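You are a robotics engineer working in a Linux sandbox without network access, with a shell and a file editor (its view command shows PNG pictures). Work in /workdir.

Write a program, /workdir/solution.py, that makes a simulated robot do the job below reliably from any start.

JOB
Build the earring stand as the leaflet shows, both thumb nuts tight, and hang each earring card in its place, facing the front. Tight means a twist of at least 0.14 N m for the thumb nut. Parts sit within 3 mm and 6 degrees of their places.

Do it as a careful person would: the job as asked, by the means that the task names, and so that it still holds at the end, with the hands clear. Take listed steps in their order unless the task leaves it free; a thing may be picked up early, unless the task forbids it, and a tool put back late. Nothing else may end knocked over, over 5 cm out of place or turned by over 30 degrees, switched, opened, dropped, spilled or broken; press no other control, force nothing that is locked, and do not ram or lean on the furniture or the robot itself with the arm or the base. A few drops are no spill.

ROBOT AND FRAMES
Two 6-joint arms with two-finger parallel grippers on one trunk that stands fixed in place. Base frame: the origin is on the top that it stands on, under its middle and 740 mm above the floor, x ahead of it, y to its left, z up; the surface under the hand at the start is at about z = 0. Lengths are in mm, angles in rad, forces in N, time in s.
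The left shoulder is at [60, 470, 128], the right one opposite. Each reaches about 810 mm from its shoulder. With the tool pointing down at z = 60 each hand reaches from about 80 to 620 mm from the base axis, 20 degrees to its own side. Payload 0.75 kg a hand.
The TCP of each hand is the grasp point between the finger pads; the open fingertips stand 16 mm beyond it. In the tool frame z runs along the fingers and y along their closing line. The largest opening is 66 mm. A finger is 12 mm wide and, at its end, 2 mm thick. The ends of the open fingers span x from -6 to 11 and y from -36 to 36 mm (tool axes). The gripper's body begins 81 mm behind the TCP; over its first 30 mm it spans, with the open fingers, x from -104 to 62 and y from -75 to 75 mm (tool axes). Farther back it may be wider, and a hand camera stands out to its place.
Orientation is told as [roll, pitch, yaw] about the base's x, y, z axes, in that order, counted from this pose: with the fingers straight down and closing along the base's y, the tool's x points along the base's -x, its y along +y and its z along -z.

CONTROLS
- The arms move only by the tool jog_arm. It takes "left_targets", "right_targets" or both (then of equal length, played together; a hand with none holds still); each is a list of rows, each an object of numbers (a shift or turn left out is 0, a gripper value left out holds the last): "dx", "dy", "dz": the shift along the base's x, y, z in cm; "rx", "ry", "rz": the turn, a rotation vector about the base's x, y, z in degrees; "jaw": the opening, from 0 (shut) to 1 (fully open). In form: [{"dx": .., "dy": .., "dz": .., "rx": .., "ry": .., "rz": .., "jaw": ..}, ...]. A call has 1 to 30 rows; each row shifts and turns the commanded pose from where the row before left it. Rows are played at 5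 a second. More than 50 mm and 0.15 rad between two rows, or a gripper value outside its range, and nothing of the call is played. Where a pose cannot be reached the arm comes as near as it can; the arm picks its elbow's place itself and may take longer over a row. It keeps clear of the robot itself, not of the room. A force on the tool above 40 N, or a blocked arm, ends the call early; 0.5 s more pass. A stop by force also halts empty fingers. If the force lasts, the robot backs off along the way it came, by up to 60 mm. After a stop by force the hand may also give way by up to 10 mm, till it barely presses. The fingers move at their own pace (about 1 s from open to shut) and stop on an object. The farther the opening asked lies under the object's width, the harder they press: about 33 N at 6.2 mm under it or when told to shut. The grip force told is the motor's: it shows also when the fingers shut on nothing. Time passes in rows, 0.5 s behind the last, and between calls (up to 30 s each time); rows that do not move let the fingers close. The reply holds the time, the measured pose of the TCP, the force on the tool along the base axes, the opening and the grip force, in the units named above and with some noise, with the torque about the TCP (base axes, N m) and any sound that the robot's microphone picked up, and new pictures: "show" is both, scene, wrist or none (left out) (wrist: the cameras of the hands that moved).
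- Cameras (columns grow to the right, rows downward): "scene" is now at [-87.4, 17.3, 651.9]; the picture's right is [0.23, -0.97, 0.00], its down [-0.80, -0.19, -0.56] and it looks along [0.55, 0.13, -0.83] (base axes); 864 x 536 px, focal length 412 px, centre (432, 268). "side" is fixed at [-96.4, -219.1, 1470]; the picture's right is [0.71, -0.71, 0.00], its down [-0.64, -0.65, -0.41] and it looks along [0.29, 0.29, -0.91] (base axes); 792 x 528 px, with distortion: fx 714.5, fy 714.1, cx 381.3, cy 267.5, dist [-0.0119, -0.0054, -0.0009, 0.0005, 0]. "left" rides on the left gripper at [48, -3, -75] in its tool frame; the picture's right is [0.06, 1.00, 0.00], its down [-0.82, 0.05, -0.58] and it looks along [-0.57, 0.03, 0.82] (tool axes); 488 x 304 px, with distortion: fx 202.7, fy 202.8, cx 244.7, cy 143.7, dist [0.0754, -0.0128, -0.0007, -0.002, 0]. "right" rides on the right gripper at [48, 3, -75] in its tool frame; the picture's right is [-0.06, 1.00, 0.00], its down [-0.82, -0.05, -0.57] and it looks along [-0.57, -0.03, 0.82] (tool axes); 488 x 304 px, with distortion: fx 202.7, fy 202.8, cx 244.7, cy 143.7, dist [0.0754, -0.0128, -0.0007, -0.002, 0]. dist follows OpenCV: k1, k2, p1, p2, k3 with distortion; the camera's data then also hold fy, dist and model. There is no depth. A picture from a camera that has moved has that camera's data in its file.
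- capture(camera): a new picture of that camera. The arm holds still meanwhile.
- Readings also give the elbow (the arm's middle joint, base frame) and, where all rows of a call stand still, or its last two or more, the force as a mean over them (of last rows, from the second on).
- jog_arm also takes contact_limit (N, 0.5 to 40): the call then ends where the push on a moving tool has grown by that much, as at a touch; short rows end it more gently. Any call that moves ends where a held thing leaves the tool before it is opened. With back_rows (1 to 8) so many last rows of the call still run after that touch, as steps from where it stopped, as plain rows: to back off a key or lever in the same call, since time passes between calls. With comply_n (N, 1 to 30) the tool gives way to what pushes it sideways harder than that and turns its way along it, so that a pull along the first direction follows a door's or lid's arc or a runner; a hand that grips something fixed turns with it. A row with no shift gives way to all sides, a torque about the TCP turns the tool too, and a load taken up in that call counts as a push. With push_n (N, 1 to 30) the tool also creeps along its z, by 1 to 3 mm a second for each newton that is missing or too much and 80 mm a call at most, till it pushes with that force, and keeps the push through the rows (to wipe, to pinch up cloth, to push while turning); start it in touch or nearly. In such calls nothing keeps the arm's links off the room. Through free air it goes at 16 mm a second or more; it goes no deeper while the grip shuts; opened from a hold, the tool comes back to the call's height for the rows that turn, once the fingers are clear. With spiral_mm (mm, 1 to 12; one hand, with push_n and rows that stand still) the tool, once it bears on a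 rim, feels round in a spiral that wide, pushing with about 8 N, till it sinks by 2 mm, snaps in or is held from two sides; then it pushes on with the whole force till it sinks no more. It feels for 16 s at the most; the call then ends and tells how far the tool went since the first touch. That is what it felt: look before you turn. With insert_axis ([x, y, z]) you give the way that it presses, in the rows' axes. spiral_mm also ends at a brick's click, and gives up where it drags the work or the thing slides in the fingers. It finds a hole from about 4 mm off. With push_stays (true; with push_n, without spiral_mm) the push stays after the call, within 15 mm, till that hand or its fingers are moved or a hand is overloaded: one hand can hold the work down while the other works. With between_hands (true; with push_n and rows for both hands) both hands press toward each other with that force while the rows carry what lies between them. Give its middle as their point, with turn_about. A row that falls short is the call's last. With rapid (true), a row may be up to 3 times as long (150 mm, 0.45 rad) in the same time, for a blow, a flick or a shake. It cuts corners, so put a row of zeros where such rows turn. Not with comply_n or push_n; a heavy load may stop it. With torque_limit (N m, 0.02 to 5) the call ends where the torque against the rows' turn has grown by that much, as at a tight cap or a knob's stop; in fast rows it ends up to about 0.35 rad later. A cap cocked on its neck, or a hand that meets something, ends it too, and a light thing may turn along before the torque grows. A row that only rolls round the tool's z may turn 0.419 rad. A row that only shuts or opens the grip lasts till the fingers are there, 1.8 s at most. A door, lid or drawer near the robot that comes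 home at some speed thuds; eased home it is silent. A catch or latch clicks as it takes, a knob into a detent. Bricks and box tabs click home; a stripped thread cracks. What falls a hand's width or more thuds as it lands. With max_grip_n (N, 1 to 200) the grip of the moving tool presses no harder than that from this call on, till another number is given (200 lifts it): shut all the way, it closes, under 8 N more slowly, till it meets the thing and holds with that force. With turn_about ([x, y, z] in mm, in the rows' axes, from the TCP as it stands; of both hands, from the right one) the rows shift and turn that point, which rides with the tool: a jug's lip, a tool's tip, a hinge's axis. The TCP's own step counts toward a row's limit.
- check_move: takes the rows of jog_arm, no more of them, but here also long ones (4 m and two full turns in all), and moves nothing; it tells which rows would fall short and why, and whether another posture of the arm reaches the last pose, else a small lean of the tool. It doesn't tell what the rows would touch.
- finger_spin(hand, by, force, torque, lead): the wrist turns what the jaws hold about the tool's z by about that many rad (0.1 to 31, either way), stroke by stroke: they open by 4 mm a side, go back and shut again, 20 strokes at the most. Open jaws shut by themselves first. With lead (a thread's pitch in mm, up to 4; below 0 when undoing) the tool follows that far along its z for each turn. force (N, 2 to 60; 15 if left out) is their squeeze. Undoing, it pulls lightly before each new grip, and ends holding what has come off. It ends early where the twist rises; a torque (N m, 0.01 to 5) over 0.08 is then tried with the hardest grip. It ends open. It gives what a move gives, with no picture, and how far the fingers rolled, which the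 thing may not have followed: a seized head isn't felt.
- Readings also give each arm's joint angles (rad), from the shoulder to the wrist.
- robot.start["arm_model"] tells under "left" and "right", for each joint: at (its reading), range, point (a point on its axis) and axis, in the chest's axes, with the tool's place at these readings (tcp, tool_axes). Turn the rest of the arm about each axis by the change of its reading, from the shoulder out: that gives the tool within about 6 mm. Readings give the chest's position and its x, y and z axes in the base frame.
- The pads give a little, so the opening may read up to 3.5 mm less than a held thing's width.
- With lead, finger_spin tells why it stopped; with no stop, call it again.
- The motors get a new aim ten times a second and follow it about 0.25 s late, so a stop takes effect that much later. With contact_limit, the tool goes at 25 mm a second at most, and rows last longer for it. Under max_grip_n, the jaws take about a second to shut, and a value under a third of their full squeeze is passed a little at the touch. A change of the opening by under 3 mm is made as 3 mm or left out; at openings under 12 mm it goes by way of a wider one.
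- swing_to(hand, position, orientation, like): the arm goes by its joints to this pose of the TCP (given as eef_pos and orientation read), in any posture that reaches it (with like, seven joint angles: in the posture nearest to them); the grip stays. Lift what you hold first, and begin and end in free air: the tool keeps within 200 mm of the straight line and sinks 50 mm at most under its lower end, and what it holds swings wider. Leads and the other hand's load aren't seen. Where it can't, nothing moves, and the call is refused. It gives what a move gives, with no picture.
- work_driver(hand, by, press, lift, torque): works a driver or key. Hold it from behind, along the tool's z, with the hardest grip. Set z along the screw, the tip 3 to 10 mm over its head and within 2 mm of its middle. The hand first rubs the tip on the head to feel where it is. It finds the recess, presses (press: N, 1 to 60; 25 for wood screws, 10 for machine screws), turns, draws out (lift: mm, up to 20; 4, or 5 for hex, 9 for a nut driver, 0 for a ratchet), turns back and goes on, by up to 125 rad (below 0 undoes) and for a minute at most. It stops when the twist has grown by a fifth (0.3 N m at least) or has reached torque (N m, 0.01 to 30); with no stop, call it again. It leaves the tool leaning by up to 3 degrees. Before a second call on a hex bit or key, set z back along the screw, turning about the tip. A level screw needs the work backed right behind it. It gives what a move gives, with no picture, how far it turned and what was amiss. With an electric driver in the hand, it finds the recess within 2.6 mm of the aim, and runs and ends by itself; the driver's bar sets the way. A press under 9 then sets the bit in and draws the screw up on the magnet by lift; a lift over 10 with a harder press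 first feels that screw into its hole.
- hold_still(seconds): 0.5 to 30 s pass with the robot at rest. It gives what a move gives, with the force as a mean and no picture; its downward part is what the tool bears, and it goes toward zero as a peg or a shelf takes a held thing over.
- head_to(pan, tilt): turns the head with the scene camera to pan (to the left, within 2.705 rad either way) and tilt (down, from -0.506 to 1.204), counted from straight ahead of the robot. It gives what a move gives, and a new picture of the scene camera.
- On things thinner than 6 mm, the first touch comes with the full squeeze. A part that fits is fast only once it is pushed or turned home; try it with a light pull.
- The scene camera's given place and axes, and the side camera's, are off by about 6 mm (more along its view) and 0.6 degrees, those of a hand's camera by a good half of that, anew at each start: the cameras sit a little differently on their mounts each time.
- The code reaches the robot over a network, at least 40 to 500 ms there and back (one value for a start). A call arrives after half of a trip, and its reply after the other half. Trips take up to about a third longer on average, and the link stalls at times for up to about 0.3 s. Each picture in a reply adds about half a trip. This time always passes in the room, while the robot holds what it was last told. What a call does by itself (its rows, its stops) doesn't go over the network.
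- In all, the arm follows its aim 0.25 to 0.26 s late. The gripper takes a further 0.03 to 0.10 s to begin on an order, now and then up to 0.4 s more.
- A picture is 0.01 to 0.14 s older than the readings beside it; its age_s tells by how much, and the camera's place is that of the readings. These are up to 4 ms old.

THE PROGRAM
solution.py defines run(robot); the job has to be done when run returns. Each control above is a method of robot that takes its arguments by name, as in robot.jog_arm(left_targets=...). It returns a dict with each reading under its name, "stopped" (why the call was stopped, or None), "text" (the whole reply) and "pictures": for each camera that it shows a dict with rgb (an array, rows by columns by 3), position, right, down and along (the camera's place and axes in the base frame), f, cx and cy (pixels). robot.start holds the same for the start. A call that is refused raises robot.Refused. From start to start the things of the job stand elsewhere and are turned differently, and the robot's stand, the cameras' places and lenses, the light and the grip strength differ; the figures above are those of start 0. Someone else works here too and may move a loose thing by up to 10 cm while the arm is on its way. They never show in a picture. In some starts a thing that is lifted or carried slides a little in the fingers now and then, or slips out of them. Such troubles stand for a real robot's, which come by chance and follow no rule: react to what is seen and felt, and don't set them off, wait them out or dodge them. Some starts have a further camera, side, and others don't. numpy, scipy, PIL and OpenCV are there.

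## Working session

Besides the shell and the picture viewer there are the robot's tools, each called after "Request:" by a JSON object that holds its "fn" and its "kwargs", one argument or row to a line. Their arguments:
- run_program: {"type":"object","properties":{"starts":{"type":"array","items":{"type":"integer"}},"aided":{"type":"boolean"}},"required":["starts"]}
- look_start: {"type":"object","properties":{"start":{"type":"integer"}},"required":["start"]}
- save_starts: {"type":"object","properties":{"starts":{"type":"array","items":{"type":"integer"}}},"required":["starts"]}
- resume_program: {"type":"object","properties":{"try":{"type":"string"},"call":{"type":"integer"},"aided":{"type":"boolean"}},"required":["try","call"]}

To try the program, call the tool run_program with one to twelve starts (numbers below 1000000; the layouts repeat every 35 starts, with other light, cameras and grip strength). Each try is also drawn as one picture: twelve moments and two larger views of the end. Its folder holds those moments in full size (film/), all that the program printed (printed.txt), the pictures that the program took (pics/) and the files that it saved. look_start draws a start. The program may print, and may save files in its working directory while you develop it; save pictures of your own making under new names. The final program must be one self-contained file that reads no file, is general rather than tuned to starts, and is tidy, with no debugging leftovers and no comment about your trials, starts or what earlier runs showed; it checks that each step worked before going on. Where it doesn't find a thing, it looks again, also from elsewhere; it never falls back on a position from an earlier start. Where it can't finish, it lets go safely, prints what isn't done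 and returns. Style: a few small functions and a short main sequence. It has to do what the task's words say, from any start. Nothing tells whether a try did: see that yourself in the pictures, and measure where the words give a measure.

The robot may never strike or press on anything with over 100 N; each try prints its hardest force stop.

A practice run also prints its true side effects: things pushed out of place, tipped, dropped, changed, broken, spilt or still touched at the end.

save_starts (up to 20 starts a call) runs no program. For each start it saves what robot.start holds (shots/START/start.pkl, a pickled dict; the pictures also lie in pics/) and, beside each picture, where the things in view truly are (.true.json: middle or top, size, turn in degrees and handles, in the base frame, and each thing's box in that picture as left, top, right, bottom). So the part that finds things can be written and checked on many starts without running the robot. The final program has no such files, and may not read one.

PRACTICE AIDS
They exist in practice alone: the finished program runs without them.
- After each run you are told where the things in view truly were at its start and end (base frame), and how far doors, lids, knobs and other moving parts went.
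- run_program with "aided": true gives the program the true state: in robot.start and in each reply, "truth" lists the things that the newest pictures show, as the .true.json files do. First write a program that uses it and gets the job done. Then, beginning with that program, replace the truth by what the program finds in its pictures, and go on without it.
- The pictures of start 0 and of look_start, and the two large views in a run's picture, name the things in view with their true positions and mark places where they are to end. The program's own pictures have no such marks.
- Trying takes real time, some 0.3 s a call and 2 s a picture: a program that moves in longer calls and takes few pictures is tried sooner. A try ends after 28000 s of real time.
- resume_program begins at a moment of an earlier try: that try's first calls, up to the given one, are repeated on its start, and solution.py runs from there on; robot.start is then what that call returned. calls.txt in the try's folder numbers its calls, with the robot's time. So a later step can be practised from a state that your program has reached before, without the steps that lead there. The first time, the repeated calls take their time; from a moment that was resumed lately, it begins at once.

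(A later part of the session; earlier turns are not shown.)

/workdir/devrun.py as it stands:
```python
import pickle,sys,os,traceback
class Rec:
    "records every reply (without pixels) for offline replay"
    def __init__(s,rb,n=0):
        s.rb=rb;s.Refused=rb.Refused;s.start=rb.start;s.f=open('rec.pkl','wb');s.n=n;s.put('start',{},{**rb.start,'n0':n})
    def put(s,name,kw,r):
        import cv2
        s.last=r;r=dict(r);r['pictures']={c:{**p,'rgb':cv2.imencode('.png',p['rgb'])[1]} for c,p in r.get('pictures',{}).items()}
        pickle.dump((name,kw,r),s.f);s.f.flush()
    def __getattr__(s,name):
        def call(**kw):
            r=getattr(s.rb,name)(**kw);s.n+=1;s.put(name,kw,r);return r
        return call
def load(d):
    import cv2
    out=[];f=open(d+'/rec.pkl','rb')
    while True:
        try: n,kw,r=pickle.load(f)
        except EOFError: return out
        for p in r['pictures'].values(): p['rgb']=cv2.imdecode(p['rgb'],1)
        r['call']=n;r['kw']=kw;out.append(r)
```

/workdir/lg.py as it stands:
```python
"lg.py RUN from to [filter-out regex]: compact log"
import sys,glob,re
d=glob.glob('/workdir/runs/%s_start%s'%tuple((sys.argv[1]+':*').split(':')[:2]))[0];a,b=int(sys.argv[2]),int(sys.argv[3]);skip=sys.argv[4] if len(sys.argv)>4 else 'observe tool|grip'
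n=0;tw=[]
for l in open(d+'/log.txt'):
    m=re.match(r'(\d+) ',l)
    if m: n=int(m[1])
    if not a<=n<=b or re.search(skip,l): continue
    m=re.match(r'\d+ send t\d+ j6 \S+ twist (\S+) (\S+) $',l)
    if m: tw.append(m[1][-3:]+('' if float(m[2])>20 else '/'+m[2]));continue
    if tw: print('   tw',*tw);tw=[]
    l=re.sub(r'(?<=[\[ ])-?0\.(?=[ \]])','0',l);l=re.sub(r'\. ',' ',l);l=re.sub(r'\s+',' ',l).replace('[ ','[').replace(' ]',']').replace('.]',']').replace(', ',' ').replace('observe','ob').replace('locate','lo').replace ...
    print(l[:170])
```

Request:
{"fn": "run_program", "kwargs": {
  "starts": [35,36,37,38,39,40,41,42,43,44,45,53],
  "aided": true
}}

```text
start 35: the program ran to its end; ended at 1655 s after 748 calls; force stops 0; side effects: none; picture: runs/039_start35/film.png
truly, at the start (base frame, mm): earring stand base middle [346.0, 212.0, 18.0], turned -90.0 degrees; stepped side middle [361.0, 518.0, 84.0], turned -87.0 degrees; stepped side middle [363.0, 478.0, 84.0], turned -87.0 degrees; card rail middle [360.0, 364.0, 32.0], turned 3.0 degrees; card rail middle [359.0, 390.0, 32.0], turned 3.0 degrees; card rail middle [358.0, 416.0, 32.0], turned 3.0 degrees; stall sign middle [357.0, 441.0, 45.0], turned 3.0 degrees; earring card middle [436.0, 3.0, 31.0], turned -93.0 degrees; earring card middle [383.0, 62.0, 31.0], turned -93.0 degrees; earring card middle [489.0, -56.0, 31.0], turned -93.0 degrees; earring card middle [378.0, -50.0, 31.0], turned -93.0 degrees; earring card middle [439.0, 59.0, 31.0], turned -93.0 degrees; earring card middle [492.0, 0.0, 31.0], turned -93.0 degrees; earring card middle [433.0, -53.0, 31.0], turned -93.0 degrees; earring card middle [380.0, 6.0, 31.0], turned -93.0 degrees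; earring card middle [495.0, 56.0, 31.0], turned -93.0 degrees
truly, at the end (base frame, mm): earring stand base middle [339.0, 212.0, 18.0], turned -88.0 degrees; stepped side middle [337.0, 296.0, 84.0], turned -88.0 degrees; stepped side middle [344.0, 127.0, 84.0], turned -87.0 degrees; card rail middle [314.0, 211.0, 74.0], turned 93.0 degrees; card rail middle [352.0, 212.0, 102.0], turned -87.0 degrees; card rail middle [390.0, 214.0, 130.0], turned -87.0 degrees; stall sign middle [417.0, 215.0, 171.0], turned -87.0 degrees; earring card middle [312.0, 264.0, 61.0], turned -87.0 degrees; earring card middle [388.0, 265.0, 117.0], turned -87.0 degrees; earring card middle [316.0, 160.0, 61.0], turned -87.0 degrees; earring card middle [350.0, 263.0, 89.0], turned -87.0 degrees; earring card middle [352.0, 212.0, 89.0], turned -87.0 degrees; earring card middle [354.0, 160.0, 89.0], turned -87.0 degrees; earring card middle [392.0, 164.0, 117.0], turned -87.0 degrees; earring card middle [390.0, 214.0, 117.0], turned -87.0 degrees; earring card middle [314.0, 211.0, 61.0], turned -87.0 degrees
['2:a nut is not where it was', 'DONE', 'side 1.4/0 rail 1.1/0 sign 0.3/0 card 2.2/3']

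start 36: the program ran to its end; ended at 1409 s after 654 calls; force stops 0; side effects: none; picture: runs/039_start36/film.png
truly, at the start (base frame, mm): earring stand base middle [415.0, 194.0, 18.0], turned -87.0 degrees; stepped side middle [405.0, 494.0, 84.0], turned -88.0 degrees; stepped side middle [406.0, 454.0, 84.0], turned -88.0 degrees; card rail middle [403.0, 340.0, 32.0], turned 2.0 degrees; card rail middle [402.0, 366.0, 32.0], turned 2.0 degrees; card rail middle [401.0, 392.0, 32.0], turned 2.0 degrees; stall sign middle [400.0, 418.0, 45.0], turned 2.0 degrees; earring card middle [418.0, -24.0, 31.0], turned -81.0 degrees; earring card middle [354.0, 23.0, 31.0], turned -81.0 degrees; earring card middle [482.0, -71.0, 31.0], turned -81.0 degrees; earring card middle [371.0, -87.0, 31.0], turned -81.0 degrees; earring card middle [409.0, 32.0, 31.0], turned -81.0 degrees; earring card middle [473.0, -15.0, 31.0], turned -81.0 degrees; earring card middle [426.0, -79.0, 31.0], turned -81.0 degrees; earring card middle [362.0, -32.0, 31.0], turned -81.0 degrees; earring card middle [465.0, 40.0, 31.0], turned -81.0 degrees
truly, at the end (base frame, mm): earring stand base middle [419.0, 189.0, 18.0], turned -87.0 degrees; stepped side middle [416.0, 274.0, 84.0], turned -87.0 degrees; stepped side middle [425.0, 104.0, 84.0], turned -87.0 degrees; card rail middle [395.0, 188.0, 74.0], turned -87.0 degrees; card rail middle [432.0, 190.0, 102.0], turned 93.0 degrees; card rail middle [471.0, 192.0, 130.0], turned -87.0 degrees; stall sign middle [496.0, 193.0, 171.0], turned -87.0 degrees; earring card middle [392.0, 240.0, 61.0], turned -87.0 degrees; earring card middle [468.0, 243.0, 117.0], turned -87.0 degrees; earring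 card middle [397.0, 135.0, 61.0], turned -87.0 degrees; earring card middle [429.0, 243.0, 89.0], turned -87.0 degrees; earring card middle [432.0, 189.0, 89.0], turned -87.0 degrees; earring card middle [435.0, 136.0, 89.0], turned -87.0 degrees; earring card middle [473.0, 139.0, 117.0], turned -87.0 degrees; earring card middle [470.0, 191.0, 117.0], turned -87.0 degrees; earring card middle [394.0, 188.0, 61.0], turned -87.0 degrees
['10:the hand is blocked', 'DONE', 'side 0.5/0 rail 1.0/0 sign 0.9/0 card 1.8/2']

start 37: the program ran to its end; ended at 1266 s after 679 calls; force stops 0; side effects: none; picture: runs/039_start37/film.png
truly, at the start (base frame, mm): earring stand base middle [225.0, 195.0, 18.0], turned -177.0 degrees; stepped side middle [381.0, 511.0, 84.0], turned -94.0 degrees; stepped side middle [379.0, 471.0, 84.0], turned -94.0 degrees; card rail middle [364.0, 358.0, 32.0], turned -4.0 degrees; card rail middle [365.0, 384.0, 32.0], turned -4.0 degrees; card rail middle [367.0, 410.0, 32.0], turned -4.0 degrees; stall sign middle [369.0, 435.0, 45.0], turned -4.0 degrees; earring card middle [436.0, 23.0, 31.0], turned -92.0 degrees; earring card middle [381.0, 80.0, 31.0], turned -92.0 degrees; earring card middle [490.0, -35.0, 31.0], turned -92.0 degrees; earring card middle [378.0, -32.0, 31.0], turned -92.0 degrees; earring card middle [437.0, 79.0, 31.0], turned -92.0 degrees; earring card middle [492.0, 21.0, 31.0], turned -92.0 degrees; earring card middle [434.0, -33.0, 31.0], turned -92.0 degrees; earring card middle [380.0, 24.0, 31.0], turned -92.0 degrees; earring card middle [493.0, 77.0, 31.0], turned -92.0 degrees
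truly, at the end (base frame, mm): earring stand base middle [224.0, 197.0, 18.0], turned -177.0 degrees; stepped side middle [309.0, 200.0, 84.0], turned -177.0 degrees; stepped side middle [139.0, 190.0, 84.0], turned -177.0 degrees; card rail middle [223.0, 221.0, 74.0], turned 4.0 degrees; card rail middle [225.0, 183.0, 102.0], turned 4.0 degrees; card rail middle [226.0, 145.0, 130.0], turned 4.0 degrees; stall sign middle [228.0, 119.0, 171.0], turned 4.0 degrees; earring card middle [274.0, 225.0, 61.0], turned -176.0 degrees; earring card middle [278.0, 149.0, 117.0], turned -176.0 degrees; earring card middle [170.0, 218.0, 61.0], turned -176.0 degrees; earring card middle [276.0, 187.0, 89.0], turned -176.0 degrees; earring card middle [225.0, 183.0, 89.0], turned -176.0 degrees; earring card middle [172.0, 180.0, 89.0], turned -176.0 degrees; earring card middle [173.0, 142.0, 117.0], turned -176.0 degrees; earring card middle [227.0, 146.0, 117.0], turned -176.0 degrees; earring card middle [222.0, 221.0, 61.0], turned -176.0 degrees
['DONE', 'side 0.6/0 rail 0.7/0 sign 0.1/0 card 2.0/1']

start 38: the program ran to its end; ended at 2795 s after 1162 calls; force stops 0; side effects: none; picture: runs/039_start38/film.png
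truly, at the start (base frame, mm): earring stand base middle [398.0, 206.0, 18.0], turned -92.0 degrees; stepped side middle [365.0, 517.0, 84.0], turned -93.0 degrees; stepped side middle [364.0, 477.0, 84.0], turned -93.0 degrees; card rail middle [351.0, 364.0, 32.0], turned -3.0 degrees; card rail middle [352.0, 390.0, 32.0], turned -3.0 degrees; card rail middle [353.0, 416.0, 32.0], turned -3.0 degrees; stall sign middle [354.0, 442.0, 45.0], turned -3.0 degrees; earring card middle [410.0, -17.0, 31.0], turned -82.0 degrees; earring card middle [347.0, 31.0, 31.0], turned -82.0 degrees; earring card middle [473.0, -65.0, 31.0], turned -82.0 degrees; earring card middle [362.0, -80.0, 31.0], turned -82.0 degrees; earring card middle [402.0, 38.0, 31.0], turned -82.0 degrees; earring card middle [465.0, -10.0, 31.0], turned -82.0 degrees; earring card middle [417.0, -73.0, 31.0], turned -82.0 degrees; earring card middle [354.0, -24.0, 31.0], turned -82.0 degrees; earring card middle [458.0, 46.0, 31.0], turned -82.0 degrees
truly, at the end (base frame, mm): earring stand base middle [388.0, 206.0, 18.0], turned -93.0 degrees; stepped side middle [394.0, 291.0, 84.0], turned -92.0 degrees; stepped side middle [386.0, 122.0, 84.0], turned -93.0 degrees; card rail middle [364.0, 207.0, 74.0], turned -93.0 degrees; card rail middle [402.0, 206.0, 102.0], turned -93.0 degrees; card rail middle [439.0, 204.0, 130.0], turned -93.0 degrees; stall sign middle [465.0, 203.0, 171.0], turned -93.0 degrees; earring card middle [366.0, 259.0, 61.0], turned -93.0 degrees; earring card middle [441.0, 255.0, 117.0], turned -93.0 degrees; earring card middle [361.0, 155.0, 61.0], turned -93.0 degrees; earring card middle [404.0, 259.0, 89.0], turned -93.0 degrees; earring card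 middle [401.0, 206.0, 89.0], turned -93.0 degrees; earring card middle [399.0, 153.0, 89.0], turned -93.0 degrees; earring card middle [436.0, 152.0, 117.0], turned -93.0 degrees; earring card middle [439.0, 206.0, 117.0], turned -93.0 degrees; earring card middle [363.0, 207.0, 61.0], turned -93.0 degrees
['5: 4 (left hand): the held thing left the tool', '10:the hand is blocked', '11:the hand is blocked', '17: 6 (left hand): the held thing left the tool', '17: 5 (left hand): the held thing left the tool', '21:the black is not between the fingers', '21:the black is not between the fingers', '21:the black is not between the fingers', '21:the black is not between the fingers', '22:the pink card is not where it was', 'DONE', 'side 1.1/0 rail 1.2/0 sign 1.4/0 card 2.7/4']

start 39: the program ran to its end; ended at 1231 s after 705 calls; force stops 0; side effects: none; picture: runs/039_start39/film.png
truly, at the start (base frame, mm): earring stand base middle [404.0, 213.0, 18.0], turned -92.0 degrees; stepped side middle [361.0, 515.0, 84.0], turned -89.0 degrees; stepped side middle [361.0, 475.0, 84.0], turned -89.0 degrees; card rail middle [355.0, 361.0, 32.0], turned 1.0 degrees; card rail middle [355.0, 387.0, 32.0], turned 1.0 degrees; card rail middle [354.0, 413.0, 32.0], turned 1.0 degrees; stall sign middle [354.0, 439.0, 45.0], turned 1.0 degrees; earring card middle [435.0, -20.0, 31.0], turned -93.0 degrees; earring card middle [382.0, 39.0, 31.0], turned -93.0 degrees; earring card middle [489.0, -78.0, 31.0], turned -93.0 degrees; earring card middle [377.0, -73.0, 31.0], turned -93.0 degrees; earring card middle [438.0, 36.0, 31.0], turned -93.0 degrees; earring card middle [491.0, -22.0, 31.0], turned -93.0 degrees; earring card middle [433.0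, -76.0, 31.0], turned -93.0 degrees; earring card middle [379.0, -17.0, 31.0], turned -93.0 degrees; earring card middle [494.0, 34.0, 31.0], turned -93.0 degrees
truly, at the end (base frame, mm): earring stand base middle [395.0, 217.0, 18.0], turned -91.0 degrees; stepped side middle [397.0, 301.0, 84.0], turned -90.0 degrees; stepped side middle [395.0, 131.0, 84.0], turned -90.0 degrees; card rail middle [370.0, 216.0, 74.0], turned -90.0 degrees; card rail middle [408.0, 216.0, 102.0], turned -90.0 degrees; card rail middle [446.0, 216.0, 130.0], turned -90.0 degrees; stall sign middle [472.0, 216.0, 171.0], turned -90.0 degrees; earring card middle [370.0, 266.0, 61.0], turned -90.0 degrees; earring card middle [446.0, 268.0, 117.0], turned -90.0 degrees; earring card middle [369.0, 164.0, 61.0], turned -90.0 degrees; earring card middle [408.0, 269.0, 89.0], turned -90.0 degrees; earring card middle [408.0, 217.0, 89.0], turned -90.0 degrees; earring card middle [407.0, 163.0, 89.0], turned -90.0 degrees; earring card middle [445.0, 165.0, 117.0], turned -90.0 degrees; earring card middle [446.0, 215.0, 117.0], turned -90.0 degrees; earring card middle [369.0, 216.0, 61.0], turned -90.0 degrees
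['10:the hand is blocked', '11:the hand is blocked', 'DONE', 'side 1.8/0 rail 1.7/0 sign 1.1/0 card 3.7/3']

start 40: the program ran to its end; ended at 1160 s after 605 calls; force stops 0; side effects: none; picture: runs/039_start40/film.png
truly, at the start (base frame, mm): earring stand base middle [319.0, 207.0, 18.0], turned -3.0 degrees; stepped side middle [367.0, 522.0, 84.0], turned -92.0 degrees; stepped side middle [366.0, 482.0, 84.0], turned -92.0 degrees; card rail middle [353.0, 369.0, 32.0], turned -2.0 degrees; card rail middle [354.0, 395.0, 32.0], turned -2.0 degrees; card rail middle [355.0, 421.0, 32.0], turned -2.0 degrees; stall sign middle [356.0, 447.0, 45.0], turned -2.0 degrees; earring card middle [418.0, -41.0, 31.0], turned -87.0 degrees; earring card middle [359.0, 12.0, 31.0], turned -87.0 degrees; earring card middle [476.0, -94.0, 31.0], turned -87.0 degrees; earring card middle [365.0, -100.0, 31.0], turned -87.0 degrees; earring card middle [415.0, 15.0, 31.0], turned -87.0 degrees; earring card middle [474.0, -38.0, 31.0], turned -87.0 degrees; earring card middle [420.0, -97.0, 31.0], turned -87.0 degrees; earring card middle [362.0, -44.0, 31.0], turned -87.0 degrees; earring card middle [471.0, 18.0, 31.0], turned -87.0 degrees
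truly, at the end (base frame, mm): earring stand base middle [318.0, 208.0, 18.0], turned -2.0 degrees; stepped side middle [234.0, 213.0, 84.0], turned -2.0 degrees; stepped side middle [404.0, 208.0, 84.0], turned -2.0 degrees; card rail middle [318.0, 184.0, 74.0], turned -2.0 degrees; card rail middle [319.0, 222.0, 102.0], turned -2.0 degrees; card rail middle [320.0, 260.0, 130.0], turned -2.0 degrees; stall sign middle [321.0, 286.0, 171.0], turned -2.0 degrees; earring card middle [267.0, 186.0, 61.0], turned -2.0 degrees; earring card middle [269.0, 261.0, 117.0], turned -2.0 degrees; earring card middle [371.0, 183.0, 61.0], turned -2.0 degrees; earring card middle [267.0, 223.0, 89.0], turned -2.0 degrees; earring card middle [318.0, 222.0, 89.0], turned -2.0 degrees; earring card middle [371.0, 221.0, 89.0], turned -2.0 degrees; earring card middle [371.0, 259.0, 117.0], turned -2.0 degrees; earring card middle [321.0, 260.0, 117.0], turned -2.0 degrees; earring card middle [316.0, 184.0, 61.0], turned -2.0 degrees
['DONE', 'side 1.4/0 rail 0.8/0 sign 0.3/0 card 2.3/1']

start 41: the program ran to its end; ended at 1474 s after 874 calls; force stops 0; side effects: es card01 is still touched; picture: runs/039_start41/film.png
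truly, at the start (base frame, mm): earring stand base middle [371.0, 186.0, 18.0], turned 4.0 degrees; stepped side middle [301.0, 486.0, 84.0], turned -99.0 degrees; stepped side middle [294.0, 447.0, 84.0], turned -99.0 degrees; card rail middle [268.0, 335.0, 32.0], turned -9.0 degrees; card rail middle [272.0, 361.0, 32.0], turned -9.0 degrees; card rail middle [276.0, 387.0, 32.0], turned -9.0 degrees; stall sign middle [280.0, 412.0, 45.0], turned -9.0 degrees; earring card middle [431.0, -12.0, 31.0], turned -92.0 degrees; earring card middle [377.0, 46.0, 31.0], turned -92.0 degrees; earring card middle [484.0, -71.0, 31.0], turned -92.0 degrees; earring card middle [372.0, -66.0, 31.0], turned -92.0 degrees; earring card middle [433.0, 43.0, 31.0], turned -92.0 degrees; earring card middle [487.0, -15.0, 31.0], turned -92.0 degrees; earring card middle [428.0, -68.0, 31.0], turned -92.0 degrees; earring card middle [375.0, -10.0, 31.0], turned -92.0 degrees; earring card middle [489.0, 41.0, 31.0], turned -92.0 degrees
truly, at the end (base frame, mm): earring stand base middle [374.0, 189.0, 18.0], turned -2.0 degrees; stepped side middle [290.0, 193.0, 84.0], turned -2.0 degrees; stepped side middle [459.0, 189.0, 84.0], turned -2.0 degrees; card rail middle [374.0, 165.0, 74.0], turned 179.0 degrees; card rail middle [375.0, 203.0, 102.0], turned 178.0 degrees; card rail middle [376.0, 241.0, 130.0], turned -2.0 degrees; stall sign middle [374.0, 267.0, 177.0], turned -2.0 degrees; earring card middle [214.0, -8.0, 31.0], turned -92.0 degrees; earring card middle [321.0, 240.0, 155.0], turned 0.0 degrees; earring card middle [269.0, -65.0, 31.0], turned -92.0 degrees; earring card middle [157.0, -63.0, 31.0], turned -92.0 degrees; earring card middle [215.0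, 48.0, 31.0], turned -92.0 degrees; earring card middle [269.0, -10.0, 31.0], turned -92.0 degrees; earring card middle [213.0, -64.0, 31.0], turned -92.0 degrees; earring card middle [155.0, -6.0, 31.0], turned -92.0 degrees; earring card middle [271.0, 44.0, 31.0], turned -92.0 degrees
  return _methods._mean(a, axis=axis, dtype=dtype,
  ret = ret.dtype.type(ret / rcount)
['Not done: a thumb nut slips in the fingers before it is tight', 'Not done: a thumb nut slips in the fingers before it is tight', '9:the black card does not go onto its rail', '9:the black card does not go onto its rail', '9:the black card does not go onto its rail', '9:the black card does not go onto its rail', '9:the black card does not go onto its rail', 'FAILED 9@873', 'side 1.3/0 rail 0.8/9 sign 6.6/0 card 160.2/27']

start 42: the program ran to its end; ended at 1952 s after 910 calls; force stops 0; side effects: none; picture: runs/039_start42/film.png
truly, at the start (base frame, mm): earring stand base middle [387.0, 196.0, 18.0], turned -87.0 degrees; stepped side middle [389.0, 507.0, 84.0], turned -86.0 degrees; stepped side middle [392.0, 467.0, 84.0], turned -86.0 degrees; card rail middle [391.0, 353.0, 32.0], turned 4.0 degrees; card rail middle [390.0, 379.0, 32.0], turned 4.0 degrees; card rail middle [388.0, 405.0, 32.0], turned 4.0 degrees; stall sign middle [386.0, 431.0, 45.0], turned 4.0 degrees; earring card middle [432.0, -20.0, 31.0], turned -87.0 degrees; earring card middle [373.0, 33.0, 31.0], turned -87.0 degrees; earring card middle [491.0, -73.0, 31.0], turned -87.0 degrees; earring card middle [379.0, -79.0, 31.0], turned -87.0 degrees; earring card middle [429.0, 36.0, 31.0], turned -87.0 degrees; earring card middle [488.0, -17.0, 31.0], turned -87.0 degrees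; earring card middle [435.0, -76.0, 31.0], turned -87.0 degrees; earring card middle [376.0, -23.0, 31.0], turned -87.0 degrees; earring card middle [485.0, 39.0, 31.0], turned -87.0 degrees
truly, at the end (base frame, mm): earring stand base middle [382.0, 198.0, 18.0], turned -86.0 degrees; stepped side middle [377.0, 283.0, 84.0], turned -86.0 degrees; stepped side middle [390.0, 113.0, 84.0], turned -85.0 degrees; card rail middle [358.0, 196.0, 74.0], turned 95.0 degrees; card rail middle [396.0, 199.0, 102.0], turned -86.0 degrees; card rail middle [434.0, 202.0, 130.0], turned -86.0 degrees; stall sign middle [459.0, 204.0, 171.0], turned -85.0 degrees; earring card middle [353.0, 248.0, 61.0], turned -85.0 degrees; earring card middle [438.0, 151.0, 117.0], turned -85.0 degrees; earring card middle [362.0, 144.0, 61.0], turned -85.0 degrees; earring card middle [392.0, 250.0, 89.0], turned -86.0 degrees; earring card middle [396.0, 198.0, 89.0], turned -86.0 degrees; earring card middle [400.0, 147.0, 89.0], turned -86.0 degrees; earring card middle [357.0, 196.0, 61.0], turned -85.0 degrees; earring card middle [434.0, 201.0, 117.0], turned -86.0 degrees; earring card middle [429.0, 255.0, 117.0], turned -86.0 degrees
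['9:the tray is not where it was', '10:the tray is not where it was', '11:the tray is not where it was', '11:the black card does not go onto its rail', '15:the tray is not where it was', '21:the black is not between the fingers', '21:the black is not between the fingers', 'DONE', 'side 1.1/0 rail 0.4/0 sign 1.0/0 card 1.7/1']

start 43: the program ran to its end; ended at 1241 s after 670 calls; force stops 0; side effects: none; picture: runs/039_start43/film.png
truly, at the start (base frame, mm): earring stand base middle [341.0, 205.0, 18.0], turned -11.0 degrees; stepped side middle [423.0, 513.0, 84.0], turned -98.0 degrees; stepped side middle [418.0, 474.0, 84.0], turned -98.0 degrees; card rail middle [395.0, 362.0, 32.0], turned -8.0 degrees; card rail middle [398.0, 387.0, 32.0], turned -8.0 degrees; card rail middle [402.0, 413.0, 32.0], turned -8.0 degrees; stall sign middle [405.0, 439.0, 45.0], turned -8.0 degrees; earring card middle [414.0, -40.0, 31.0], turned -88.0 degrees; earring card middle [356.0, 14.0, 31.0], turned -88.0 degrees; earring card middle [472.0, -94.0, 31.0], turned -88.0 degrees; earring card middle [360.0, -98.0, 31.0], turned -88.0 degrees; earring card middle [412.0, 16.0, 31.0], turned -88.0 degrees; earring card middle [470.0, -38.0, 31.0], turned -88.0 degrees; earring card middle [416.0, -96.0, 31.0], turned -88.0 degrees; earring card middle [358.0, -42.0, 31.0], turned -88.0 degrees; earring card middle [468.0, 18.0, 31.0], turned -88.0 degrees
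truly, at the end (base frame, mm): earring stand base middle [341.0, 201.0, 18.0], turned -11.0 degrees; stepped side middle [258.0, 220.0, 84.0], turned -11.0 degrees; stepped side middle [425.0, 187.0, 84.0], turned -11.0 degrees; card rail middle [336.0, 178.0, 74.0], turned -11.0 degrees; card rail middle [344.0, 215.0, 102.0], turned -11.0 degrees; card rail middle [351.0, 252.0, 130.0], turned -11.0 degrees; stall sign middle [356.0, 278.0, 171.0], turned -11.0 degrees; earring card middle [285.0, 187.0, 61.0], turned -11.0 degrees; earring card middle [299.0, 263.0, 117.0], turned -11.0 degrees; earring card middle [387.0, 167.0, 61.0], turned -11.0 degrees; earring card middle [293.0, 224.0, 89.0], turned -11.0 degrees; earring card middle [344.0, 215.0, 89.0], turned -11.0 degrees; earring card middle [395.0, 205.0, 89.0], turned -11.0 degrees; earring card middle [403.0, 242.0, 117.0], turned -11.0 degrees; earring card middle [353.0, 252.0, 117.0], turned -11.0 degrees; earring card middle [336.0, 177.0, 61.0], turned -11.0 degrees
['11:the black card does not go onto its rail', 'DONE', 'side 0.8/0 rail 0.7/0 sign 0.4/0 card 2.2/1']

start 44: the program ran to its end; ended at 1439 s after 698 calls; force stops 0; side effects: none; picture: runs/039_start44/film.png
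truly, at the start (base frame, mm): earring stand base middle [375.0, 185.0, 18.0], turned -89.0 degrees; stepped side middle [416.0, 495.0, 84.0], turned -92.0 degrees; stepped side middle [415.0, 455.0, 84.0], turned -92.0 degrees; card rail middle [403.0, 342.0, 32.0], turned -2.0 degrees; card rail middle [404.0, 368.0, 32.0], turned -2.0 degrees; card rail middle [405.0, 394.0, 32.0], turned -2.0 degrees; stall sign middle [406.0, 420.0, 45.0], turned -2.0 degrees; earring card middle [434.0, -34.0, 31.0], turned -85.0 degrees; earring card middle [374.0, 18.0, 31.0], turned -85.0 degrees; earring card middle [494.0, -85.0, 31.0], turned -85.0 degrees; earring card middle [383.0, -94.0, 31.0], turned -85.0 degrees; earring card middle [429.0, 22.0, 31.0], turned -85.0 degrees; earring card middle [490.0, -29.0, 31.0], turned -85.0 degrees; earring card middle [439.0, -89.0, 31.0], turned -85.0 degrees; earring card middle [378.0, -38.0, 31.0], turned -85.0 degrees; earring card middle [485.0, 27.0, 31.0], turned -85.0 degrees
truly, at the end (base frame, mm): earring stand base middle [371.0, 185.0, 18.0], turned -87.0 degrees; stepped side middle [369.0, 270.0, 84.0], turned -88.0 degrees; stepped side middle [376.0, 100.0, 84.0], turned -87.0 degrees; card rail middle [346.0, 184.0, 74.0], turned 93.0 degrees; card rail middle [384.0, 186.0, 102.0], turned -87.0 degrees; card rail middle [422.0, 188.0, 130.0], turned -87.0 degrees; stall sign middle [448.0, 189.0, 171.0], turned -87.0 degrees; earring card middle [344.0, 235.0, 61.0], turned -87.0 degrees; earring card middle [420.0, 238.0, 117.0], turned -87.0 degrees; earring card middle [348.0, 131.0, 61.0], turned -87.0 degrees; earring card middle [382.0, 236.0, 89.0], turned -87.0 degrees; earring card middle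 [384.0, 185.0, 89.0], turned -87.0 degrees; earring card middle [386.0, 133.0, 89.0], turned -87.0 degrees; earring card middle [424.0, 135.0, 117.0], turned -87.0 degrees; earring card middle [422.0, 188.0, 117.0], turned -87.0 degrees; earring card middle [346.0, 184.0, 61.0], turned -87.0 degrees
['9:the black is not between the fingers', '10:the hand is blocked', '11:the black card does not go onto its rail', 'DONE', 'side 1.5/0 rail 1.1/0 sign 0.9/0 card 1.7/3']

start 45: the program ran to its end; ended at 1408 s after 714 calls; force stops 0; side effects: none; picture: runs/039_start45/film.png
truly, at the start (base frame, mm): earring stand base middle [353.0, 189.0, 18.0], turned -169.0 degrees; stepped side middle [287.0, 510.0, 84.0], turned -83.0 degrees; stepped side middle [292.0, 470.0, 84.0], turned -83.0 degrees; card rail middle [299.0, 356.0, 32.0], turned 7.0 degrees; card rail middle [296.0, 382.0, 32.0], turned 7.0 degrees; card rail middle [292.0, 407.0, 32.0], turned 7.0 degrees; stall sign middle [289.0, 433.0, 45.0], turned 7.0 degrees; earring card middle [411.0, -39.0, 31.0], turned -96.0 degrees; earring card middle [361.0, 22.0, 31.0], turned -96.0 degrees; earring card middle [461.0, -100.0, 31.0], turned -96.0 degrees; earring card middle [350.0, -89.0, 31.0], turned -96.0 degrees; earring card middle [416.0, 17.0, 31.0], turned -96.0 degrees; earring card middle [467.0, -44.0, 31.0], turned -96.0 degrees; earring card middle [405.0, -95.0, 31.0], turned -96.0 degrees; earring card middle [355.0, -33.0, 31.0], turned -96.0 degrees; earring card middle [472.0, 11.0, 31.0], turned -96.0 degrees
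truly, at the end (base frame, mm): earring stand base middle [345.0, 190.0, 18.0], turned -167.0 degrees; stepped side middle [429.0, 207.0, 84.0], turned -167.0 degrees; stepped side middle [263.0, 168.0, 84.0], turned -167.0 degrees; card rail middle [340.0, 213.0, 74.0], turned 13.0 degrees; card rail middle [348.0, 176.0, 102.0], turned 13.0 degrees; card rail middle [357.0, 139.0, 130.0], turned 13.0 degrees; stall sign middle [363.0, 113.0, 171.0], turned 13.0 degrees; earring card middle [392.0, 226.0, 61.0], turned -167.0 degrees; earring card middle [409.0, 152.0, 117.0], turned -167.0 degrees; earring card middle [290.0, 202.0, 61.0], turned -167.0 degrees; earring card middle [400.0, 189.0, 89.0], turned -167.0 degrees; earring card middle [347.0, 176.0, 89.0], turned -167.0 degrees; earring card middle [297.0, 164.0, 89.0], turned -167.0 degrees; earring card middle [307.0, 128.0, 117.0], turned -167.0 degrees; earring card middle [357.0, 140.0, 117.0], turned -167.0 degrees; earring card middle [340.0, 214.0, 61.0], turned -167.0 degrees
['3:a nut is not where it was', '15:the teal is not between the fingers', 'DONE', 'side 1.0/0 rail 0.6/0 sign 1.1/0 card 1.9/2']

start 53: the program crashed; ended at 0 s after 0 calls; force stops 0; side effects: none; picture: runs/039_start53/film.png
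truly, at the start (base frame, mm): earring stand base middle [423.0, 195.0, 18.0], turned -90.0 degrees; stepped side middle [354.0, 512.0, 84.0], turned -96.0 degrees; stepped side middle [350.0, 473.0, 84.0], turned -96.0 degrees; card rail middle [330.0, 360.0, 32.0], turned -6.0 degrees; card rail middle [332.0, 386.0, 32.0], turned -6.0 degrees; card rail middle [335.0, 412.0, 32.0], turned -6.0 degrees; stall sign middle [338.0, 438.0, 45.0], turned -6.0 degrees; earring card middle [438.0, -47.0, 31.0], turned -90.0 degrees; earring card middle [382.0, 9.0, 31.0], turned -90.0 degrees; earring card middle [495.0, -102.0, 31.0], turned -90.0 degrees; earring card middle [383.0, -103.0, 31.0], turned -90.0 degrees; earring card middle [438.0, 9.0, 31.0], turned -90.0 degrees; earring card middle [494.0, -46.0, 31.0], turned -90.0 degrees; earring card middle [439.0, -103.0, 31.0], turned -90.0 degrees; earring card middle [382.0, -47.0, 31.0], turned -90.0 degrees; earring card middle [494.0, 10.0, 31.0], turned -90.0 degrees
truly, at the end (base frame, mm): earring stand base middle [423.0, 195.0, 18.0], turned -90.0 degrees; stepped side middle [354.0, 512.0, 84.0], turned -96.0 degrees; stepped side middle [350.0, 473.0, 84.0], turned -96.0 degrees; card rail middle [330.0, 360.0, 32.0], turned -6.0 degrees; card rail middle [332.0, 386.0, 32.0], turned -6.0 degrees; card rail middle [335.0, 412.0, 32.0], turned -6.0 degrees; stall sign middle [338.0, 438.0, 45.0], turned -6.0 degrees; earring card middle [438.0, -47.0, 31.0], turned -90.0 degrees; earring card middle [382.0, 9.0, 31.0], turned -90.0 degrees; earring card middle [495.0, -102.0, 31.0], turned -90.0 degrees; earring card middle [383.0, -103.0, 31.0], turned -90.0 degrees; earring card middle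 [438.0, 9.0, 31.0], turned -90.0 degrees; earring card middle [494.0, -46.0, 31.0], turned -90.0 degrees; earring card middle [439.0, -103.0, 31.0], turned -90.0 degrees; earring card middle [382.0, -47.0, 31.0], turned -90.0 degrees; earring card middle [494.0, 10.0, 31.0], turned -90.0 degrees
Traceback (most recent call last):
  File "/workdir/devcell.py", line 114, in main
    else: c=Cell(watch(Rec(robot)));survey(c)
            ~~~~^^^^^^^^^^^^^^^^^^^
  File "/workdir/src/f_cell.py", line 48, in __init__
    self.robot, self.arm, self.right = robot, Arm(robot, "left"), Arm(robot, "right")
                                                                  ~~~^^^^^^^^^^^^^^^^
  File "/workdir/src/d_arm.py", line 26, in __init__
    self.read(robot.start)
    ~~~~~~~~~^^^^^^^^^^^^^
  File "/workdir/src/d_arm.py", line 63, in read
    self.q = self.posture(tool, np.array(reply[self.hand + "_joint angles"])[JOINTS])
             ~~~~~~~~~~~~^^^^^^^^^^^^^^^^^^^^^^^^^^^^^^^^^^^^^^^^^^^^^^^^^^^^^^^^^^^^
  File "/workdir/src/d_arm.py", line 58, in posture
    raise Trouble("a pose is out of the arm's reach")
dev.Trouble: a pose is out of the arm's reach

During handling of the above exception, another exception occurred:

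Traceback (most recent call last):
  File "solution.py", line 3, in run
    def run(robot): main(robot,None,99,5)
                    ~~~~^^^^^^^^^^^^^^^^^
  File "/workdir/devcell.py", line 121, in main
    except (Trouble,Failure) as e: out.append('FAILED %d@%d'%(k,c.robot.n))
                                                                ^
UnboundLocalError: cannot access local variable 'c' where it is not associated with a value
```

```bash
cd /workdir && export OMP_NUM_THREADS=1 OPENBLAS_NUM_THREADS=1; python3 - <<'X'
from dev import *
from devrun import load
s=load('runs/039_start53')[0]
print(s['right_joint angles'],s['right_eef_pos'],s['right_orientation'],s['arm_model']['right']['range'])
Q=[]
for d in glob.glob('shots/*/start.pkl')+glob.glob('runs/039*/rec.pkl'):
    s=pickle.load(open(d,'rb'));s=s[2] if isinstance(s,tuple) else s
    Q.append(np.r_[s['left_joint angles'],s['right_joint angles'],s['left_eef_pos'],s['right_eef_pos']])
print(np.min(Q,0),np.max(Q,0),sep='\n')
X
for s in 35 36 37 38 39 40 41 42 43 44 45; do echo -n "$s: "; grep "grip (0" runs/039_start$s/log.txt | awk '{print $NF}' | sort -n | awk '{a[NR]=$1} END{print a[int(NR/2)]}'; done; python3 lg.py 039:41 30 330 "observe|grip|rows|locate" | cut -c1-250 | head -70
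```

```text
[1.131, 0.869, 0.0, 0.241, 0.002, 2.051, 1.121] [286.5, 12.1, 209.4] [-0.018, 0.008, 0.011] [[-3.05433, 3.05433], [-1.81514, 1.22173], [0.0, 0.0], [0.03491, 3.10669], [-3.05433, 3.05433], [-1.8326, 2.19911], [-3.05433, 3.05433]]
[   0.01   -0.37    0.      1.31   -0.      1.53    0.01   -0.43   -0.07    0.      0.24   -0.      1.49   -0.43  264.6   225.6   212.    284.8  -623.    196.5 ]
[  0.85   0.11   0.     1.82   0.     1.97   0.85   1.13   0.87   0.     1.74   0.     2.05   1.12 429.6  466.8  342.6  405.3   12.1  272.9 ]
35: 32.9
36: 33.0
37: 28.1
38: 32.8
39: 23.0
40: 27.8
41: 20.0
42: 26.0
43: 32.9
44: 24.0
45: 28.0
45 STEP 2 fit_nut 
   tw .05 .03 .03 .07 .03 .04 .03 .07 .08 .07 .06 .04 .06 .04 .01 .03 .06 .04 .05 .08 .08 .04 .03 .03 .05 .00
137 send t300 j6 -68 twist -0.17 20.7 stopped in row 8 (left hand): the torque grew by the amount asked; the comm 
   tw .06 .13 .09 .05 .06 .12 .13 .16 .15 .13 .12 .07 .08 .12 .11 .10 .10 .05 .07 .10 .17 .15 .16 .13 .08 .16
186 send t363 j6 -18 twist -0.12 20.7 stopped in row 3 (left hand): the torque grew by the amount asked; the comm 
   tw .17 .13 .14 .10 .08 .08 .03 .11 .16 .17 .15 .17 .16 .15 .15 .17 .12 .12 .06 .03 .06 .13 .18 .20 .13 .17
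236 TRUE base moved [5 -10 -4] 
236 send t427 j6 -58 twist 0.02 5.7 stopped in row 7 (left hand): the torque grew by the amount asked; the comm 
   tw .16 .14 .12 .14 .06 .09 .07 .03 .09 .17 .21 .22 .19 .16 .17 .15 .12 .10 .10 .08 .07 .05 .06 .20 .16 .16
285 send t491 j6 -31 twist -0.07 20.7 stopped in row 3 (left hand): the torque grew by the amount asked; the comm 
   tw .14 .22 .16 .15 .12 .11 .09 .06 .06 .10 .15 .26 .22 .10 .13 .17 .18 .18 .10 .11 .08 .07 .08 .15 .10 .16
327 Not done: a thumb nut slips in the fingers before it is tight 
327 STEP 3 fit_nut 
```

```bash
cd /workdir && export OMP_NUM_THREADS=1 OPENBLAS_NUM_THREADS=1; grep -n "STEP 9" runs/039_start41/log.txt; python3 lg.py 039:41 695 745 | head -70
```

```text
681:703 STEP 9 fit_card
695 t1164 r16 [372 -17 92] err [0.6 0.7 -2.1] [0.1 0.3 -0.2] F [4.0 -4.4 1.1] w 28.4 
696 ob tray 0.59 [0.7 -0.4 1] [-0.8 0.1 0] 
697 t1165 r2 [372 -16 78] err [1.1 0.8 -3.2] [0.2 0.5 0.1] F [3.1 -4.4 -0.3] w 28.4 
698 t1166 r1 [372 -15 79] err [0.5 1.2 -2.3] [0.4 0.1 0.1] F [1.2 -2.0 -1.4] w 28.4 
699 t1168 r5 [371 -17 43] err [-0.3 -0.2 4.1] [-0.2 0 0.2] F [0.8 0.5 0.0] w 28.4 
700 t1171 r11 [141 -10 42] err [10.4 -0.6 3.3] [-0.1 -0.4 0.7] F [3.8 -3.6 1.4] w 29.0 
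701 t1174 r7 [155 -8 87] err [0 1.5 -0.8] [-0.1 -0.2 0.1] F [-1.1 0.0 -1.5] w 28.4 
702 t1175 r5 [196 28 145] err [-1 -0.9 0.7] [0.2 -0.1 -0.3] F [0.9 -2.8 0.4] w 66.0 
703 ob tray 0.54 [-5.6 -2.9 0.6] [-0.9 -0.1 -1.6] 
703 STEP 9 fit_card 
704 t1178 r5 [160 41 90] err [0.9 0.1 2] [-0.4 0.1 0.1] F [-0.2 -0.5 0.0] w 26.0 
705 ob tray 0.48 [1.3 -3.2 1.7] [-0.9 -0.6 1.2] 
705 lo black tray True 0.64/52 [-0.3 -1.5 0.3 2.1 -0.1 0] 
706 t1180 r2 [159 43 77] err [0.4 0.7 1.7] [-0.1 0 0] F [1.2 0.2 0.7] w 26.0 
707 t1182 r2 [159 41 68] err [0.5 -0.5 2.5] [-0.3 -0.1 -0.1] F [0.0 -0.9 0.6] w 26.0 
708 t1183 r1 [158 42 66] err [0.5 0.1 0.9] [-0.1 -0.1 -0.1] F [0.5 0.0 0.7] w 26.0 
710 t1186 r5 [158 43 81] err [-0.6 0.2 -1.8] [0.1 0.1 0.1] F [0.6 0.0 -1.0] w 7.5 
711 t1191 r15 [331 232 195] err [1.5 -2.7 20.7] [-2.2 -2.4 -0.4] F [-1.0 -3.5 23.2] w 9.2 
712 ob stand 0.55 [-0.9 -0.4 0.1] [0 0.1 0.4] 
712 lo black tool True 0.33/52 [1.4 0.5 2 0.2 -0.9 -0.7] 
713 t1194 r4 [327 237 170] err [0.9 0.4 4.9] [-0.3 -0.9 0] F [-0.4 -0.3 11.1] w 7.9 
714 t1195 r1 [328 238 170] err [1.1 1.2 4.4] [-0.3 -0.6 -0.1] F [0.0 1.2 13.2] w 7.9 
715 t1196 r1 [327 237 169] err [0.9 0.3 3.2] [-0.3 -0.5 0] F [0.0 0.3 12.0] w 8.4 
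716 t1199 r7 [328 243 157] err [1.4 3.6 5.2] [-0.2 -0.4 0.6] F [-1.4 2.6 14.4] w 7.9 
717 t1200 r4 [327 234 172] err [0.6 2.7 -0.1] [0.1 0 0.6] F [-1.8 3.9 -1.2] w 7.9 
718 ob stand 0.52 [0 0.3 0] [0 -0.1 0.4] 
718 lo black tool False 0.21/44 [0 0 0 0 0 0] 
719 t1202 r1 [328 236 170] err [1.3 -0.7 4.8] [-0.5 -0.9 0.1] F [0.7 -1.5 6.4] w 7.9 
720 t1204 r1 [328 237 170] err [1.5 0.9 4.2] [-0.5 -0.5 0.1] F [0.3 0.4 12.6] w 7.9 
721 t1204 r1 [328 236 169] err [1.2 0.1 3.7] [-0.4 -0.5 0.1] F [1.4 -0.1 13.7] w 8.1 
722 t1207 r7 [328 243 157] err [1.4 3.6 5.2] [0 -0.4 0.7] F [-2.1 3.2 14.4] w 7.9 
723 t1208 r4 [328 234 171] err [1.4 3.4 -2] [0.3 0 0.4] F [-1.9 3.8 -0.6] w 7.9 
724 ob stand 0.53 [-0.3 0.2 0.1] [0 0 -0.2] 
724 lo black tool False 0.21/51 [0 0 0 0 0 0] 
725 t1210 r1 [328 237 170] err [1 1.4 4.4] [-0.3 -0.7 0] F [0.8 -0.7 7.2] w 7.9 
726 t1212 r1 [328 237 166] err [1.2 1 0.8] [0.2 -0.4 0.1] F [0.5 4.0 5.0] w 8.1 
727 t1213 r1 [328 238 165] err [1.2 1.9 -0.6] [0.5 -0.2 0.2] F [0.1 2.9 3.7] w 8.1 
728 t1215 r6 [330 243 157] err [2.9 3.3 5.2] [-0.3 -0.7 0.8] F [-0.6 2.5 14.9] w 7.9 
729 t1216 r4 [327 234 171] err [1 3.2 -1.7] [0.5 0.2 0.4] F [-1.0 3.5 -0.1] w 7.9 
730 ob stand 0.54 [0 -0.1 -0.3] [0 0 0] 
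730 lo black tool False 0.22/44 [0 0 0 0 0 0] 
731 t1218 r1 [327 235 170] err [0.7 -1.2 4.4] [-0.5 -0.8 0] F [0.9 -1.6 6.0] w 7.9 
732 t1220 r1 [328 239 163] err [1.6 2.6 -2.4] [0.5 0.4 0.3] F [0.3 2.9 3.2] w 8.1 
733 t1221 r1 [327 239 163] err [0.6 2.8 -2.5] [0.2 0.2 0.2] F [2.4 -0.4 0.6] w 8.1 
734 t1223 r6 [327 243 157] err [0.6 3.1 5] [0.3 -0.2 0.4] F [-1.5 3.1 13.6] w 7.9 
735 t1224 r4 [329 233 172] err [2.2 2.3 -0.6] [0.3 0.3 0.3] F [-1.2 2.1 -0.6] w 7.9 
735 Trouble: the black card does not go onto its rail 
736 t1226 r4 [328 228 196] err [-0.4 -1.7 -1.2] [0 -0.1 0.1] F [0.3 0.1 -1.4] w 7.9 
738 t1229 r7 [300 298 300] err [-2.3 -0.2 -1.6] [0 -0.3 -0.1] F [1.2 -1.9 1.7] w 7.9 
739 t1233 r15 [202 643 269] err [1 -0.1 -3.2] [-0.2 0.2 -0.2] F [-0.1 -0.6 -1.1] w 7.9 
741 t1242 r19 [351 191 198] err [2.3 -0.5 0.6] [0.1 0.2 0] F [-0.9 -0.3 1.4] w 7.9 
742 ob stand 0.46 [-1.6 -0.1 -1.4] [0 0.4 -0.1] 
742 ob rack 0.82 [-1.2 2.7 0.1] [0.1 0.1 0] 
742 ob tray 0.00 [0 0 0] [0 0 0] 
743 t1246 r10 [357 171 190] err [0.2 0 -0.3] [-0.2 -0.1 -0.2] F [0.3 0.2 0.8] w 7.9 
744 ob stand 0.67 [0.1 0.8 -0.2] [0.2 -0.1 -0.2] 
744 ob rack 0.78 [0.3 -1.4 0.1] [-0.1 -0.1 0.2] 
744 ob tray 0.00 [0 0 0] [0 0 0] 
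745 t1252 r20 [368 213 219] err [-0.9 -0.5 0.4] [0 0.3 0.2] F [2.6 -1.6 -0.1] w 7.9 
```

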